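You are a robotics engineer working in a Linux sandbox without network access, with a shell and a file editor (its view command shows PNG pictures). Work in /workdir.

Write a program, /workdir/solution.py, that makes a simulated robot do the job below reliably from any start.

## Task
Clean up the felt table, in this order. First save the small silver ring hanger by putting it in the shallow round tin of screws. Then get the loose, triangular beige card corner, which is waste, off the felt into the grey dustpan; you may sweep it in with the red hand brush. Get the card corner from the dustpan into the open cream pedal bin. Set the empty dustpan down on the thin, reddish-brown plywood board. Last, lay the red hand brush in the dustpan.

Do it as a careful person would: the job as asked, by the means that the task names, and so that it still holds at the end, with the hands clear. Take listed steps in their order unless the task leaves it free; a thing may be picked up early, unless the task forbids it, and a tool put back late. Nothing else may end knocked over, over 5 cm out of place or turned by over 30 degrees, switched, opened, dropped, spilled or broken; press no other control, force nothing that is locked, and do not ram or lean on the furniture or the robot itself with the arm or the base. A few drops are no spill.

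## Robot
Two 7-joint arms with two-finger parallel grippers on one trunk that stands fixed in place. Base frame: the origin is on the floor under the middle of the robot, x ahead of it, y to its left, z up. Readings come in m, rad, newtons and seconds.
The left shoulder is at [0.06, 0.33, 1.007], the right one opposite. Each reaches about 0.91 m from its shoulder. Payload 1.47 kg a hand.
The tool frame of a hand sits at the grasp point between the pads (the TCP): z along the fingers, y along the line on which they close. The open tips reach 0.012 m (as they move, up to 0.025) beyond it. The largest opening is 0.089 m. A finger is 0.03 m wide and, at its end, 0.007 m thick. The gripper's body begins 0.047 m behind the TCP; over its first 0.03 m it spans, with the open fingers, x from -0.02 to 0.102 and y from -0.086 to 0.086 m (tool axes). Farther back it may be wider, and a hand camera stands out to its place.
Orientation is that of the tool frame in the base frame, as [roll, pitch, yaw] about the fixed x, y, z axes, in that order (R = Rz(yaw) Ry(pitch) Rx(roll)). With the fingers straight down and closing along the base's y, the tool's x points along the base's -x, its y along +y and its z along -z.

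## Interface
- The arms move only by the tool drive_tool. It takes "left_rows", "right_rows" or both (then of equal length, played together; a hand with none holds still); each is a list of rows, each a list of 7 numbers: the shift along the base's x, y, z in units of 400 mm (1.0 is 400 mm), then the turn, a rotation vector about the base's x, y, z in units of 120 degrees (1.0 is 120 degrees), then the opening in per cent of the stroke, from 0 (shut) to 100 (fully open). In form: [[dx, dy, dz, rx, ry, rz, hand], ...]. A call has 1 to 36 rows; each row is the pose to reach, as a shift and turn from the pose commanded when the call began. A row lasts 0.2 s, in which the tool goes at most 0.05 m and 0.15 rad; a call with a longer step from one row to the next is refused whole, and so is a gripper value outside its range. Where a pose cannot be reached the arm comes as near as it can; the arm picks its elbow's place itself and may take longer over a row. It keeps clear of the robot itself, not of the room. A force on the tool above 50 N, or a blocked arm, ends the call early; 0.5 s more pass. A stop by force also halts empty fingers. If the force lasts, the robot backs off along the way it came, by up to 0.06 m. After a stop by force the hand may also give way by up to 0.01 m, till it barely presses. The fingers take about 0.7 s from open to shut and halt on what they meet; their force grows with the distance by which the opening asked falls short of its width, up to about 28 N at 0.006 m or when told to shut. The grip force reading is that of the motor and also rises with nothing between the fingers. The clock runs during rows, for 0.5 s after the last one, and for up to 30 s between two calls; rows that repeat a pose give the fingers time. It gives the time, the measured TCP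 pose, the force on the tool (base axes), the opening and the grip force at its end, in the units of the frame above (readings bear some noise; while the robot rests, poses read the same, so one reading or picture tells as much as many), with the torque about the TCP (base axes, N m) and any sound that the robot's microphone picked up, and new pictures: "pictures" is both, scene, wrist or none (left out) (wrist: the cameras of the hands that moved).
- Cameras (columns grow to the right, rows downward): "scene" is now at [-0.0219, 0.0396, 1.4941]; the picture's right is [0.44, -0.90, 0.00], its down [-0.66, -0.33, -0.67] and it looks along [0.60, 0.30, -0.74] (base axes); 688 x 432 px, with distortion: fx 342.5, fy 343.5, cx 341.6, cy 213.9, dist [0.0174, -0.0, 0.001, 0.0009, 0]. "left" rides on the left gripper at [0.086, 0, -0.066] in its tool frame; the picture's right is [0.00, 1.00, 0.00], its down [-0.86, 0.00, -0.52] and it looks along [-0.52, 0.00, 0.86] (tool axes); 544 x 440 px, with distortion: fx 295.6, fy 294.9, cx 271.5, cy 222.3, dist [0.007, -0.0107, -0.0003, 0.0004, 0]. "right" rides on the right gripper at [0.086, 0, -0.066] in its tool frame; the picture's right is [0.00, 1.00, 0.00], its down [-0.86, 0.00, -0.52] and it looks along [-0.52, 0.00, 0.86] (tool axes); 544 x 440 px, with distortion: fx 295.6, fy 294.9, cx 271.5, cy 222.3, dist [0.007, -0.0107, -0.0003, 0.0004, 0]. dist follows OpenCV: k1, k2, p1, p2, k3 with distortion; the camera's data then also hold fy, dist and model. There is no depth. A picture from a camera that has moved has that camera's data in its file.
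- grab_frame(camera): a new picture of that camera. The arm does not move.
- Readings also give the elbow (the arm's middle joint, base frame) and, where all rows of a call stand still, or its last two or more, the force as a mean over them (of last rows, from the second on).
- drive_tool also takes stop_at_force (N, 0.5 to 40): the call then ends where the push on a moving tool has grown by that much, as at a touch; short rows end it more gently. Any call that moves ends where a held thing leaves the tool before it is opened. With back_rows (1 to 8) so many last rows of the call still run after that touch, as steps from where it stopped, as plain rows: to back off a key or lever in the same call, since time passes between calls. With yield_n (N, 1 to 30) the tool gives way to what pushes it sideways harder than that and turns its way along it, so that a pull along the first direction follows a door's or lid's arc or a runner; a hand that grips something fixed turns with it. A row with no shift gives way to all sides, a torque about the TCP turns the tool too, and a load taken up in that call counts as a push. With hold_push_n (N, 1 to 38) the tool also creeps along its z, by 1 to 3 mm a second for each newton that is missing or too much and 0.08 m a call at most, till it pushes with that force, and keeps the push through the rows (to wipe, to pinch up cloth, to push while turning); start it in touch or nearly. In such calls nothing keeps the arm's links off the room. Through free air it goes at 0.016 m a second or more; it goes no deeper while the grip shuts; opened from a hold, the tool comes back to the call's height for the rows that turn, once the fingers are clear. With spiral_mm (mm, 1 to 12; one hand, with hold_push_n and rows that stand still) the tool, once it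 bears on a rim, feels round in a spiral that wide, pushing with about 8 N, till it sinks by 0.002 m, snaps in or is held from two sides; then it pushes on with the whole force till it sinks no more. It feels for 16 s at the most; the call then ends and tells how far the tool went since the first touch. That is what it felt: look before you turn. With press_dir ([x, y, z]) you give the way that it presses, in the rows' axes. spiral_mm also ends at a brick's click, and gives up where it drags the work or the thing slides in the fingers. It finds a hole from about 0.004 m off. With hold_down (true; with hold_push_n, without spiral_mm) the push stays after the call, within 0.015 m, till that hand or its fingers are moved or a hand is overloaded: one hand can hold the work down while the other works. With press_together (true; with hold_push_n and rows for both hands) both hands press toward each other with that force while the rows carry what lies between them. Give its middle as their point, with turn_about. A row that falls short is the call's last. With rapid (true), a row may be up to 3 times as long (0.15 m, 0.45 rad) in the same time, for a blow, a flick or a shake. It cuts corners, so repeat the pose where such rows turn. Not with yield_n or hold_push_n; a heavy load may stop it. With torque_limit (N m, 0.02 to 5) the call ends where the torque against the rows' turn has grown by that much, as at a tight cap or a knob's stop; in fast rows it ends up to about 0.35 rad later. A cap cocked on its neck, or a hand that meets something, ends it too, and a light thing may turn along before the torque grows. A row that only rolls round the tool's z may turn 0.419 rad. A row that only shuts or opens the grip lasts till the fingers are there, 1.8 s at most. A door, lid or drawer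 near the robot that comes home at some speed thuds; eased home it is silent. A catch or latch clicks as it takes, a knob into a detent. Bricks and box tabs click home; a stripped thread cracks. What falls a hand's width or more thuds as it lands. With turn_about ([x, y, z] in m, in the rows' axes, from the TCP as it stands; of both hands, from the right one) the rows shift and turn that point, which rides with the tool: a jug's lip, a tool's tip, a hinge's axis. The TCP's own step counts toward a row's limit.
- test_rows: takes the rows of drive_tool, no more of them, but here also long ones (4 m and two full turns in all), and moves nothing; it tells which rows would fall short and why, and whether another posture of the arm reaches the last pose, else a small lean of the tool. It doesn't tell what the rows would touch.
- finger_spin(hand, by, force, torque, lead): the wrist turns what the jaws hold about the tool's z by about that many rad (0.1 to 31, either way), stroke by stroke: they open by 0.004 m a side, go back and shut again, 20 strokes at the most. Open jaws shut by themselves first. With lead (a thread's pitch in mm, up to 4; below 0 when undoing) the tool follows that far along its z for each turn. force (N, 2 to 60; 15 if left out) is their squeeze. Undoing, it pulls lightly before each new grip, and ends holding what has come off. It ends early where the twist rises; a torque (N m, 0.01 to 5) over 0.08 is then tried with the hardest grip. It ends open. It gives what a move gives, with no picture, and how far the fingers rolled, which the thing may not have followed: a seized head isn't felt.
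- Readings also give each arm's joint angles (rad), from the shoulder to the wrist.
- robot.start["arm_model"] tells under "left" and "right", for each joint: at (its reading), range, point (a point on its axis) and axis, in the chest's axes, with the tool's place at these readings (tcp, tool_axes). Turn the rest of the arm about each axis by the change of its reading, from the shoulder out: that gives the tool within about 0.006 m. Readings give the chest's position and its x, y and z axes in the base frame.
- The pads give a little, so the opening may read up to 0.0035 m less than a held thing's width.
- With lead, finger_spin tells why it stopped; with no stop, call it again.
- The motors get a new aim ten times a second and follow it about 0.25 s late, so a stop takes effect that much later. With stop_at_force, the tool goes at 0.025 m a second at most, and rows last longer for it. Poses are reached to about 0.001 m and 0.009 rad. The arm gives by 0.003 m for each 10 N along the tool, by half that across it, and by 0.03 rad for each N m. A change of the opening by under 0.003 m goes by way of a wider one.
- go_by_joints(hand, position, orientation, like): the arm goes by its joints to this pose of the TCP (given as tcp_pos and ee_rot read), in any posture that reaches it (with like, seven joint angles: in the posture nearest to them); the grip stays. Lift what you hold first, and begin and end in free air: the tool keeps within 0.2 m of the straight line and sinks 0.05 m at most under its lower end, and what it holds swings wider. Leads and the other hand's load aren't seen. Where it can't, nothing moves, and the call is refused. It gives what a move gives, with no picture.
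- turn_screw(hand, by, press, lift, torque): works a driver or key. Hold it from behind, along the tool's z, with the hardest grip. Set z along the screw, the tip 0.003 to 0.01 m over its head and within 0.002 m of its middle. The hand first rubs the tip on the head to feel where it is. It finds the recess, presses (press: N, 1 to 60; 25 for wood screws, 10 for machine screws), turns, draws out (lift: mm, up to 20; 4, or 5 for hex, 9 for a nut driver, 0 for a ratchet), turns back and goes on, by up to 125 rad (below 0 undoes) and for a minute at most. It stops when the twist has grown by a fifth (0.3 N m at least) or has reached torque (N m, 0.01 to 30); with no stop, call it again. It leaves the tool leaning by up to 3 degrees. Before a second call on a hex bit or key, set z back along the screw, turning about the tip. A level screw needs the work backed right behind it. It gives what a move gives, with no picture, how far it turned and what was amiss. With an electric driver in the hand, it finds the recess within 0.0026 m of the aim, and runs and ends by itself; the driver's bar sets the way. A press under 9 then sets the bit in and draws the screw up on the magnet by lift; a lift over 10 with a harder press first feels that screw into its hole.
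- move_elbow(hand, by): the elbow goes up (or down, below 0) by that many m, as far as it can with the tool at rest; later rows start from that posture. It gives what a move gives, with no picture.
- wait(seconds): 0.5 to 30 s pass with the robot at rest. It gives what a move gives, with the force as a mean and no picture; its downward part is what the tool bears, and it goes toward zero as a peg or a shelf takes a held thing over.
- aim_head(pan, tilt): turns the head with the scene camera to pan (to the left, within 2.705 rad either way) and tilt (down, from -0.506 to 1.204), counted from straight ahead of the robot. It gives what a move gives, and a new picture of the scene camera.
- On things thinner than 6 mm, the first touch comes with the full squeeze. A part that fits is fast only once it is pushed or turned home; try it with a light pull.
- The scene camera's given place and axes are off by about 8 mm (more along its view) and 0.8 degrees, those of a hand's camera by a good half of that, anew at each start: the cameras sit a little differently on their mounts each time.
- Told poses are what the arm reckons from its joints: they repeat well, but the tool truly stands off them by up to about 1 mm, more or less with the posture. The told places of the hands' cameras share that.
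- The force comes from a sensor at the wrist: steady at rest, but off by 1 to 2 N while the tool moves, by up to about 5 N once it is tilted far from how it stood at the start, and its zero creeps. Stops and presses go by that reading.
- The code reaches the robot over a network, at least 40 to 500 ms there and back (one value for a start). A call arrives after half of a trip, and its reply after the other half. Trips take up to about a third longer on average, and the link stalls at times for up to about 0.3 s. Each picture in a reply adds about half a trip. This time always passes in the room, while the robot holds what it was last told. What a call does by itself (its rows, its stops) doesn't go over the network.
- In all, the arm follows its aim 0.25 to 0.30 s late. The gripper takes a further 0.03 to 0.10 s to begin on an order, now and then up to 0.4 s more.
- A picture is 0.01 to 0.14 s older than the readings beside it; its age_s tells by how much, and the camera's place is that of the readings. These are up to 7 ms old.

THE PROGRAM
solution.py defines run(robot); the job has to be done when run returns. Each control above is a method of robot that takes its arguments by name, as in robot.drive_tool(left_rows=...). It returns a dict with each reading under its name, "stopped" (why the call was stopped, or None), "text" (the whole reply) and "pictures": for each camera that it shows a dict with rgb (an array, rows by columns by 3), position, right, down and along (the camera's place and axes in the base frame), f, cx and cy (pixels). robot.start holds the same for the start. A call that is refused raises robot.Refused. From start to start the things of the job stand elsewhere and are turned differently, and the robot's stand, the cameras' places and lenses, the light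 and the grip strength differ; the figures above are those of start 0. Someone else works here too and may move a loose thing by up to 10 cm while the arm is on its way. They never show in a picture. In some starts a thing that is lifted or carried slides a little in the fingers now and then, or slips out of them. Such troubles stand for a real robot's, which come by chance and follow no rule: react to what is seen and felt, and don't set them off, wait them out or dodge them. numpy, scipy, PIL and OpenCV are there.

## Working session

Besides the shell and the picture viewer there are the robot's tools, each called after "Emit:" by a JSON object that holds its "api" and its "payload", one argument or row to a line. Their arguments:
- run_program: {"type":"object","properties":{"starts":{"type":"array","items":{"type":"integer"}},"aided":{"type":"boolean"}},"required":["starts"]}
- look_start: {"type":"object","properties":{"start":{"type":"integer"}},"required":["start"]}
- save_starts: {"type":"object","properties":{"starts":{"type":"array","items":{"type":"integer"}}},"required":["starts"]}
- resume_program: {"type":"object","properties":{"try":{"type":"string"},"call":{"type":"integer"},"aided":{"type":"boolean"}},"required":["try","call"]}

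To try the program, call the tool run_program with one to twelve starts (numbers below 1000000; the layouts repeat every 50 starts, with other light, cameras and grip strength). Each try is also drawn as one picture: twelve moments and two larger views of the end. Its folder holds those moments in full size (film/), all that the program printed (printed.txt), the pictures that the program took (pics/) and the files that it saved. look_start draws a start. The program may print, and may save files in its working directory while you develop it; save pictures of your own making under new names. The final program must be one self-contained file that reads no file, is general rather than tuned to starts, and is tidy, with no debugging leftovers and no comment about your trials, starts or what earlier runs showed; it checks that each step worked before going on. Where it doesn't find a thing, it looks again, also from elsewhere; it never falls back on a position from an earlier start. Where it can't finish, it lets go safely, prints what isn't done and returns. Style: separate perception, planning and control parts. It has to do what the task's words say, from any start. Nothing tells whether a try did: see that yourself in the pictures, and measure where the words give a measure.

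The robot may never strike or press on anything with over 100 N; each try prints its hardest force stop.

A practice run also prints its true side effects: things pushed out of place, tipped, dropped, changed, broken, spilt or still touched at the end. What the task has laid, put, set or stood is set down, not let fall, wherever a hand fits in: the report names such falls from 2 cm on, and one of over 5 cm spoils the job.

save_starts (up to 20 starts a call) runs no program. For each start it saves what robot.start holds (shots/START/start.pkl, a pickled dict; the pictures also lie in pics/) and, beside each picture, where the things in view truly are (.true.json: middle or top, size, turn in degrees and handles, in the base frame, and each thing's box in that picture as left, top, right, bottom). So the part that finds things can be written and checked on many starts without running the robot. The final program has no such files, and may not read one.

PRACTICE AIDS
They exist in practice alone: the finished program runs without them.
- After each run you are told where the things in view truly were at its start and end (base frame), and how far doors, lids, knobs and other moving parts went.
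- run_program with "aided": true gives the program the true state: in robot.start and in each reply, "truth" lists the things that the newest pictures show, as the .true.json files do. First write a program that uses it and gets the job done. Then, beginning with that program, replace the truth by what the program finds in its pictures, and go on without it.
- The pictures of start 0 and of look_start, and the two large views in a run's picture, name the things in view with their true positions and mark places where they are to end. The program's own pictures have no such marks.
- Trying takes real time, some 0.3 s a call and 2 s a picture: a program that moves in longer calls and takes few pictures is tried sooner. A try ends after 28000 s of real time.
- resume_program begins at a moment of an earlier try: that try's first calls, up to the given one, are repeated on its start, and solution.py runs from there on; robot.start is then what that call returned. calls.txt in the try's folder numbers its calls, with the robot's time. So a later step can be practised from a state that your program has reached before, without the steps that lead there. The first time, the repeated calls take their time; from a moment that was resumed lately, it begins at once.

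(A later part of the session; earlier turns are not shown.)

View /workdir/view/a.png

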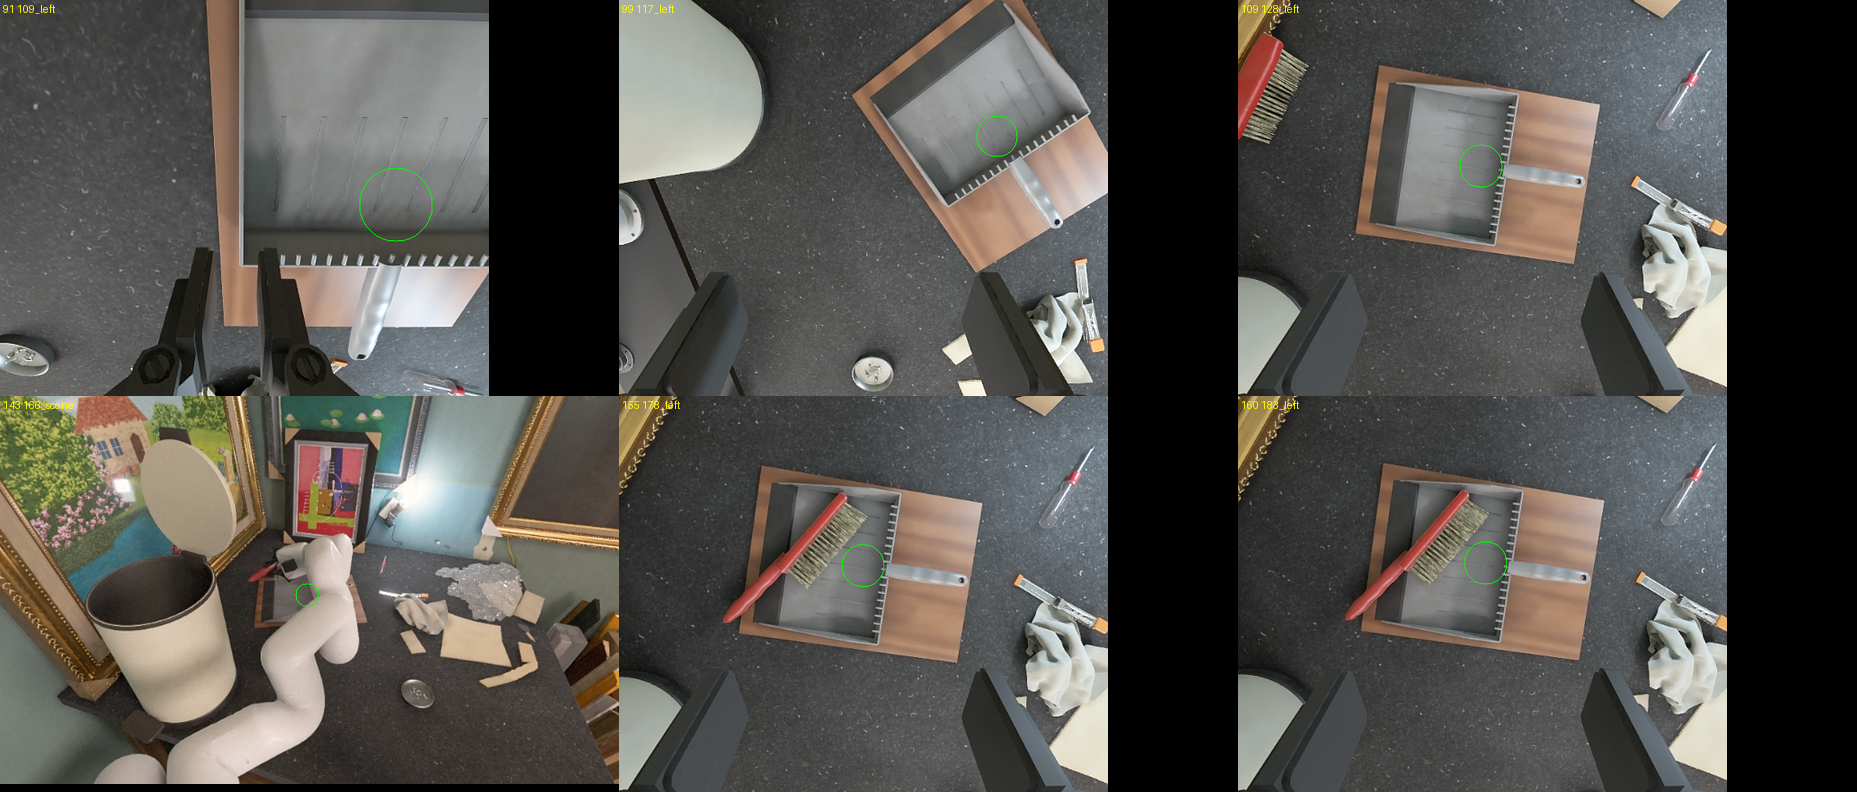

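```bash
cd /workdir/dev; wc -l src/*.py; cat src/00_head.py src/10_arm.py src/20_things.py
```

```text
   136 src/00_head.py
   142 src/10_arm.py
   157 src/20_things.py
   273 src/30_view.py
   331 src/35_fit.py
   177 src/40_eyes.py
   390 src/50_plan.py
    98 src/55_goals.py
   280 src/60_control.py
   229 src/70_job.py
  2213 total
"""Clean up the felt table.

The hanger goes into the screw tin, the card corner into the dustpan and from there into the
pedal bin, the dustpan onto the plywood board, and the brush into the dustpan.

Parts: geometry, models of the robot and the things, perception, planning, control, the job.
All lengths are in metres and all angles in radians, in the robot's base frame.
"""
from collections import namedtuple
from contextlib import suppress
from functools import cached_property, lru_cache
from itertools import islice, product

import cv2
import numpy as np
from scipy.optimize import least_squares
from scipy.spatial.transform import Rotation

TABLE = 0.80
UP = np.array([0.0, 0.0, 1.0])
HANDS = ("left", "right")


class Trouble(Exception):
    """A step that cannot be done as planned."""


# ======================================================================================
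# Geometry
# ======================================================================================

def turn(angle, i, j):
    """Rotation matrices that turn axis i toward axis j."""
    angle = np.asarray(angle, float)
    out = np.zeros(angle.shape + (3, 3))
    out[..., i, i] = out[..., j, j] = np.cos(angle)
    out[..., j, i] = np.sin(angle)
    out[..., i, j] = -out[..., j, i]
    out[..., 3 - i - j, 3 - i - j] = 1.0
    return out


def rot_x(angle):
    return turn(angle, 1, 2)


def rot_y(angle):
    return turn(angle, 2, 0)


def rot_z(angle):
    return turn(angle, 0, 1)


def wrap(angle):
    return (angle + np.pi) % (2 * np.pi) - np.pi


def norm(v):
    return np.linalg.norm(v, axis=-1)


def unit(v):
    v = np.asarray(v, float)
    return v / norm(v)[..., None]


def heading(angle):
    return np.array([np.cos(angle), np.sin(angle), 0.0])


def bearing(v):
    return np.arctan2(v[1], v[0])


class Pose(namedtuple("Pose", "p R")):
    """A place and an orientation; a @ b chains two of them."""

    @staticmethod
    def flat(x, y, yaw, z=TABLE):
        return Pose(np.array([x, y, z], float), rot_z(yaw))

    def __matmul__(self, other):
        return Pose(self.p + self.R @ other.p, self.R @ other.R)

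    def inverse(self):
        return Pose(-self.p @ self.R, self.R.T)

    def place(self, points):
        return np.asarray(points, float) @ self.R.T + self.p

    def local(self, points):
        return (np.asarray(points, float) - self.p) @ self.R

    def shifted(self, by):
        return Pose(self.p + by, self.R)

    def raised(self, by):
        return self.shifted(by * UP)

    def turn_to(self, other):
        return Rotation.from_matrix(other.R @ self.R.T).as_rotvec()

    def toward(self, other, share):
        spin = Rotation.from_rotvec(self.turn_to(other) * share).as_matrix()
        return Pose(self.p + (other.p - self.p) * share, spin @ self.R)

    @property
    def yaw(self):
        return bearing(self.R[:, 0])


def line_of_poses(start, end, step, turn_step):
    """Evenly spaced poses after start, up to and including end."""
    count = int(max(norm(end.p - start.p) / step, norm(start.turn_to(end)) / turn_step)) + 1
    return [start.toward(end, k / count) for k in range(1, count + 1)]


def box(x0, x1, y0, y1, z0, z1):
    return np.array([(x, y, z) for x in (x0, x1) for y in (y0, y1) for z in (z0, z1)])


def turns(count):
    return np.linspace(0, 2 * np.pi, count, endpoint=False)


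def ring(radius, z, count=28):
    a = turns(count)
    return np.stack([radius * np.cos(a), radius * np.sin(a), np.full(count, z)], 1)


def box_distance(points, low, high):
    """Signed distance of points from an axis-aligned box."""
    d = np.maximum(low - points, points - high)
    return norm(np.maximum(d, 0)) + np.minimum(d.max(-1), 0)


# ======================================================================================
# Model of the robot
# ======================================================================================

SHOULDER = {"left": np.array([0.06, 0.33, 1.007]), "right": np.array([0.06, -0.33, 1.007])}
JOINT_SIGN = {"left": np.array([-1.0, 1, -1, 1, -1, 1, -1]), "right": np.ones(7)}
JOINT_LOW = np.array([-3.054, -2.024, -3.054, -0.052, -3.054, -1.658, -3.054])
JOINT_HIGH = np.array([3.054, 2.059, 3.054, 3.159, 3.054, 3.106, 3.054])
UPPER_ARM = np.array([0.0525, 0.0, 0.293])
FOREARM = np.array([-0.0775, 0.0, 0.3425])
WRIST_TO_TCP = np.array([-0.076, 0.0, 0.2468])
TOOL_FLIP = np.diag([-1.0, -1.0, 1.0])
FINGERS_DOWN = np.diag([-1.0, 1.0, -1.0])
FULL_OPENING = 0.089
HAND_CAMERA = Pose(np.array([0.086, 0.0, -0.066]),
                   np.array([[0.0, -0.856, -0.517], [1.0, 0.0, 0.0], [0.0, -0.517, 0.856]]))
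HEAD = np.array([-0.10, 0.0, 1.55])

# Balls (x, y, z, radius) that enclose each link of the left arm; the right arm is its mirror.
LINK_BALLS = [np.array(balls) for balls in (
    [(0, 0, -.2, .066), (0, 0, -.13, .064), (0, 0, -.06, .066), (0, 0, 0, .064)],
    [(0, -.083, 0, .058), (0, -.088, .055, .052), (0, -.083, .11, .056), (0, -.04, .11, .053),
     (0, 0, .11, .054), (0, 0, .16, .052)],
    [(-.0525, 0, -.09, .051), (-.048, 0, -.045, .053), (-.025, -.01, -.01, .06),
     (0, -.02, 0, .053), (0, .025, 0, .05)],
    [(0, .073, 0, .051), (-.038, .076, .048, .047), (-.0775, .068, .095, .051),
     (-.0775, .03, .1, .05), (-.0775, 0, .1, .048), (-.0775, 0, .145, .048)],
    [(0, 0, -.16, .047), (0, .012, -.12, .044), (0, .045, -.085, .04), (0, .056, -.045, .039),
     (0, .053, 0, .047)],
    [(0, .01, 0, .046), (0, -.02, 0, .045), (-.04, -.005, .005, .049), (-.08, 0, 0, .048),
     (-.076, 0, .045, .045), (-.076, 0, .085, .043)],
)]
PALM_BALLS = np.array([
    (0, 0, -.155, .043), (0, .012, -.122, .044), (0, -.012, -.122, .044), (0, .022, -.092, .037),
    (0, -.022, -.092, .037), (0, .028, -.068, .029), (0, -.028, -.068, .029), (0, 0, -.068, .029),
    (-.038, 0, -.1, .028), (.094, 0, -.076, .026), (.07, 0, -.098, .015), (.05, 0, -.112, .015)])


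def tip_reach(opening):
    """How far the fingertips stand beyond the TCP."""
    return np.interp(opening, [0, .022, .044, .067, .089], [.025, .0255, .0238, .0195, .0123])


def hand_balls(opening):
    """Balls that enclose the gripper and its camera, in the tool frame."""
    tip, half = tip_reach(opening), opening / 2
    finger = [(x, half + .004, tip - back, .007)
              for x in (-.009, 0, .009) for back in (.007, .019, .031)]
    finger += [(0, half + .011, tip - .042, .016), (0, .044 + .3 * opening, tip - .076, .017),
               (0, .028 + .4 * opening, tip - .06, .016)]
    finger = np.array(finger)
    return np.vstack([PALM_BALLS, finger, finger * [1, -1, 1, 1]])


def link_frames(hand, joints):
    """Origins and axes of the six links and of the tool, for any batch of joint angles."""
    q = np.asarray(joints) * JOINT_SIGN[hand]
    axes = [rot_z(q[..., 0])]
    for k in range(1, 7):
        axes.append(axes[-1] @ (rot_y if k % 2 else rot_z)(q[..., k]))
    axes[6] = axes[6] @ TOOL_FLIP
    shoulder = np.broadcast_to(SHOULDER[hand], q.shape[:-1] + (3,))
    elbow = shoulder + axes[2] @ UPPER_ARM
    wrist = elbow + axes[3] @ FOREARM
    tcp = wrist + axes[5] @ WRIST_TO_TCP
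    return list(zip((shoulder, shoulder, elbow, elbow, wrist, wrist, tcp), axes))


def tool_pose(hand, joints):
    return Pose(*link_frames(hand, joints)[6])


def arm_balls(hand, joints, tool_balls):
    """Centres and radii of the balls round an arm, and the link that each belongs to."""
    mirror = [1, 1 if hand == "left" else -1, 1, 1]
    groups = [balls * mirror for balls in LINK_BALLS] + [tool_balls]
    centres = [origin[..., None, :] + balls[:, :3] @ np.swapaxes(axes, -1, -2)
               for (origin, axes), balls in zip(link_frames(hand, joints), groups)]
    link = np.repeat(np.arange(7), [len(balls) for balls in groups])
    return np.concatenate(centres, -2), np.vstack(groups)[:, 3], link


def joint_room(joints):
    """The least distance of any joint from its stops."""
    return np.minimum(joints - JOINT_LOW, JOINT_HIGH - joints).min(-1)


def postures(hand, pose, count=72):
    """Joint angles that reach a tool pose, in closed form for a spread of last-joint angles."""
    q7 = np.linspace(-2.85, 2.85, count)
    axes6 = pose.R @ TOOL_FLIP @ rot_z(-q7)
    reach = pose.p - axes6 @ WRIST_TO_TCP - SHOULDER[hand]
    upper, fore = norm(UPPER_ARM), norm(FOREARM)
    cosine = (norm(reach) ** 2 - upper ** 2 - fore ** 2) / (2 * upper * fore)
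    straight = np.arctan2(UPPER_ARM[0], UPPER_ARM[2]) - np.arctan2(FOREARM[0], FOREARM[2])
    q4 = straight + np.arccos(np.clip(cosine, -1, 1))
    in4 = rot_y(-q4) @ UPPER_ARM + FOREARM
    in6 = np.einsum("nji,nj->ni", axes6, reach)
    ratio = in4[:, 2] / np.hypot(in6[:, 0], in6[:, 2])
    ok = (abs(cosine) < 1) & (abs(ratio) < 1)
    q7, q4, axes6, in4, in6, ratio = (a[ok] for a in (q7, q4, axes6, in4, in6, ratio))
    found = []
    for wrist_side in (1, -1):
        q6 = wrap(wrist_side * np.arccos(ratio) - np.arctan2(in6[:, 0], in6[:, 2]))
        in5 = np.einsum("nij,nj->ni", rot_y(q6), in6)
        q5 = wrap(np.arctan2(in4[:, 1], in4[:, 0]) - np.arctan2(in5[:, 1], in5[:, 0]))
        axes3 = axes6 @ rot_y(-q6) @ rot_z(-q5) @ rot_y(-q4)
        for side in (1, -1):
            q1 = np.arctan2(side * axes3[:, 1, 2], side * axes3[:, 0, 2])
            q2 = side * np.arccos(np.clip(axes3[:, 2, 2], -1, 1))
            q3 = np.arctan2(side * axes3[:, 2, 1], -side * axes3[:, 2, 0])
            found.append(np.stack([q1, q2, q3, q4, q5, q6, q7], 1))
    found = np.concatenate(found) * JOINT_SIGN[hand]
    return found[joint_room(found) > 0.2]


def follow(hand, joints, poses):
    """The joint angles along a line of poses when the joints move as little as they can.

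    Takes a batch of start postures. Returns the angles at each pose and the worst miss.
    """
    q = np.array(joints, float)
    track, miss = [], np.zeros(len(q))
    for pose in poses:
        for sweep in range(4):
            frames = link_frames(hand, q)
            tcp, axes = frames[6]
            spin = 0.5 * np.cross(axes, pose.R, axis=-2).sum(-1)
            error = np.concatenate([pose.p - tcp, 0.3 * spin], -1)
            if sweep == 3 or norm(error).max() < 3e-4:
                break
            axis = np.stack([R[..., 1 if k % 2 else 2] for k, (_, R) in enumerate(frames)], 1)
            axis = axis * JOINT_SIGN[hand][:, None]
            lever = tcp[:, None] - np.stack([origin for origin, _ in frames], 1)
            jac = np.concatenate([np.cross(axis, lever), 0.3 * axis], -1)
            gram = np.swapaxes(jac, 1, 2) @ jac + 3e-5 * np.eye(6)
            q = q + np.clip((jac @ np.linalg.solve(gram, error[..., None]))[..., 0], -0.4, 0.4)
        track.append(q)
        miss = np.maximum(miss, norm(error))
    return np.stack(track, 1), miss


# ======================================================================================
# Models of the things
# ======================================================================================

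Part = namedtuple("Part", "points colour")
Grip = namedtuple("Grip", "point width cost rolls", defaults=[(0,)])
Thing = namedtuple("Thing", "shape pose")
Wall = namedtuple("Wall", "normal offset")
Load = namedtuple("Load", "shape pose")


class Shape:
    """A thing as it rests on a level surface: its convex parts and the places to take it by.

    At a grip the jaws shut along the thing's y, or rolled about its x by one of the grip's rolls.
    The fingers may lean along its x by any of the leans. Rolls and leans are given in degrees.
    The fingertips stay above the floor, a height in the thing's frame. A thing that is too large
    to be known by its outline in a close picture has lines: chains of points along its plainest edges.
    """

    def __init__(self, name, parts, grips=(), leans=(0,), floor=0.001, lines=()):
        self.name, self.parts, self.grips, self.leans, self.floor = name, parts, grips, leans, floor
        self.edges = np.array([pair for line in lines for pair in zip(line, line[1:])])
        self.lows = np.array([part.points.min(0) for part in parts])
        self.highs = np.array([part.points.max(0) for part in parts])
        self.corners = np.vstack([part.points for part in parts])
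        self.middle = (self.lows.min(0) + self.highs.max(0)) / 2
        self.radius = norm(self.corners - self.middle).max()

    def distance(self, points):
        return box_distance(points[..., None, :], self.lows, self.highs).min(-1)

    @cached_property
    def skin(self):
        """Points spread over the thing, the outermost ones first."""
        cloud = np.vstack([np.linspace(part.points[:, None], part.points[None], 7).reshape(-1, 3)
                           for part in self.parts])
        gap = norm(cloud - self.middle)
        chosen = []
        while gap.max() > min(0.03, 0.6 * self.radius) or not chosen:
            chosen.append(cloud[gap.argmax()])
            to_new = norm(cloud - chosen[-1])
            gap = np.minimum(gap, to_new) if len(chosen) > 1 else to_new
        return np.array(chosen)

    def tipped(self, by, grips):
        """The same thing resting on another side."""
        floor = (self.corners @ by.T)[:, 2].min()
        moved = Pose(-floor * UP, by)
        parts = [Part(moved.place(part.points), part.colour) for part in self.parts]
        grips = [grip._replace(point=moved.place(grip.point)) for grip in grips]
        return Shape(self.name, parts, grips, self.leans)


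def bar(start, end, width):
    """A bar along x; each of its ends is (x, lowest z, highest z)."""
    return np.array([(x, y, z) for x, *heights in (start, end)
                     for y in (-width / 2, width / 2) for z in heights])


def drum(bottom, top):
    """A round body; its bottom and its top are each (radius, z)."""
    return np.vstack([ring(*bottom), ring(*top)])


def wire(a, b):
    return np.vstack([box(-.001, .001, -.001, .001, -.001, .001) + end for end in (a, b)])


HANGER = Shape("hanger", [
    Part(np.vstack([box(-.011, .005, -.0058, .0058, 0, .002), ring(.0064, .001, 8) - (.011, 0, 0)]), "mirror"),
    *(Part(wire(a, b) * (1, side, 1), "mirror") for side in (-1, 1) for a, b in (
        ((.004, .0052, .002), (.011, .0063, .009)), ((.011, .0063, .009), (.0145, 0, .0125)))),
], [Grip((.006, y, .002), .015, 25 * abs(y)) for y in (0, .004, -.004)], leans=(0, 12, 25), floor=0.0005)

TIN_RADIUS = 0.041
TIN = Shape("tin", [Part(drum((TIN_RADIUS, 0), (TIN_RADIUS, .014)), "steel")])


def wedge(bottom, top):
    return np.array([(x, y, z) for x, y in ((-.038, 0), (.038, 0), (0, .038)) for z in (bottom, top)])


CARD = Shape("card", [Part(wedge(0, .026), "card or shade"), Part(wedge(.026, .027), "card")],
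             [Grip((0, .019, .012), .038, 0)], leans=(0, 15, -15, 30))
FALLEN_CARDS = [Shape("card", [Part(wedge(0, .027), "card")], leans=CARD.leans).tipped(by, [Grip(point, .027, 0)])
                for by, point in ((rot_x(np.pi / 2), (0, .012, .0135)),
                                  (rot_x(np.pi / 2) @ rot_z(-0.75 * np.pi), (0, .016, .0135)))]

PAN_FLOOR = 0.003
PAN_BODY = np.array([(-.046, -.1225), (.1715, .1225)])
PAN = Shape("dustpan", [
    Part(box(-.044, .128, -.1225, .1225, 0, PAN_FLOOR), "grey"),
    Part(box(.128, .1715, -.1225, .1225, 0, .002), "dark"),
    Part(box(-.046, -.034, -.1225, .1225, 0, .05), "grey"),
    *(Part(bar(start, end, .004) + (0, side * .1205, 0), "grey") for side in (-1, 1) for start, end in (
        ((-.044, 0, .05), (.005, 0, .05)), ((.005, 0, .05), (.06, 0, .034)),
        ((.06, 0, .034), (.16, 0, .006)))),
    Part(bar((-.044, .033, .051), (-.1715, .047, .064), .024), "grey"),
], [Grip((.03, side * .1205, .026), .004, 0) for side in (-1, 1)],
    leans=(0, 15, -15, 30, -30, 45, -45), floor=PAN_FLOOR + 0.003, lines=[
    *(np.array([(-.044, 0, .05), (.005, 0, .05), (.06, 0, .034), (.11, 0, .02), (.16, 0, .006)]) + (0, y, 0)
      for y in (-.121, .121)),
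    *(np.linspace((x, -.12, z), (x, .12, z), 5) for x, z in ((-.045, .05), (.128, .003), (.1715, .001))),
    *(np.linspace((-.05, y, .047), (-.16, y, .06), 3) for y in (-.012, .012))])

HANDLE_GRIPS = [Grip((x, 0, z), .023, cost, (0, 15, -15, 30, -30, 45, -45, 60, -60)) for x, z, cost in (
    (-.04, .061, .3), (-.08, .063, .9), (-.118, .066, 1.8))]


def head_grips(z, width, rolls=(0,)):
    return [Grip((x, 0, z), width, cost, rolls) for x, cost in ((.035, 0), (.075, .2), (.105, .6), (.125, 1.0))]


BRUSH = Shape("brush", [
    Part(box(-.017, .138, -.017, .017, .046, .063), "red"),
    Part(bar((.005, .049, .069), (-.135, .057, .076), .022), "red"),
    Part(box(-.012, .14, -.018, .018, 0, .046), "bristle"),
], head_grips(.056, .035, (0, 12, -12, 22, -22, 30, -30)) + HANDLE_GRIPS, leans=(0, 15, -15, 30, -30, 45, 58, 70))
FALLEN_BRUSHES = [
    *(BRUSH.tipped(rot_x(side * np.pi / 2), head_grips(.0315, .06) + HANDLE_GRIPS) for side in (1, -1)),
    BRUSH.tipped(rot_x(np.pi) @ rot_y(-0.05), head_grips(.035, .03) + HANDLE_GRIPS)]

BOARD_HALF = np.array([.195, .145])
BOARD_TOP = 0.004
BOARD = Shape("board", [Part(box(-.195, .195, -.145, .145, 0, BOARD_TOP), "wood")])

BIN_RADIUS, BIN_HEIGHT, LID_MIDDLE = 0.125, 0.345, np.array([0, .143, .474])


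class BinShape(Shape):
    """The open bin: its y axis points to the upright lid."""

    def distance(self, points):
        """The distance from its wall, lid and fittings, with room for a misjudged lid."""
        share = np.clip(points[..., 2] / BIN_HEIGHT, 0, 1)
        wall = np.hypot(norm(points[..., :2]) - (.112 + .006 * share), points[..., 2] - share * BIN_HEIGHT)
        from_lid = points - LID_MIDDLE
        lid = np.hypot(np.maximum(norm(from_lid[..., ::2]) - BIN_RADIUS, 0), from_lid[..., 1])
        fittings = box_distance(points[..., None, :], self.lows[3:], self.highs[3:]).min(-1)
        return np.minimum.reduce([wall - .011, lid - .022, fittings - .005])


BIN = BinShape("bin", [
    Part(drum((.119, .022), (.12, .34)), "cream"),
    Part(drum((BIN_RADIUS, .34), (BIN_RADIUS, BIN_HEIGHT)), "dark"),
    Part(drum((.123, -.008), (.123, .008)) @ rot_x(np.radians(86)).T + LID_MIDDLE, "cream"),
    Part(box(-.04, .04, .12, .16, .31, .365), "dark"),
    Part(box(-.035, .035, .14, .175, .59, .625), "dark"),
    Part(box(-.04, .04, -.18, -.11, .01, .046), "dark"),
], lines=[np.resize(ring(.121, BIN_HEIGHT), (29, 3))])

FRAME_LEAN = 0.13

STANCES = {"hanger": [HANGER], "tin": [TIN], "card": [CARD, *FALLEN_CARDS], "dustpan": [PAN],
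           "brush": [BRUSH, *FALLEN_BRUSHES], "board": [BOARD], "bin": [BIN]}
```

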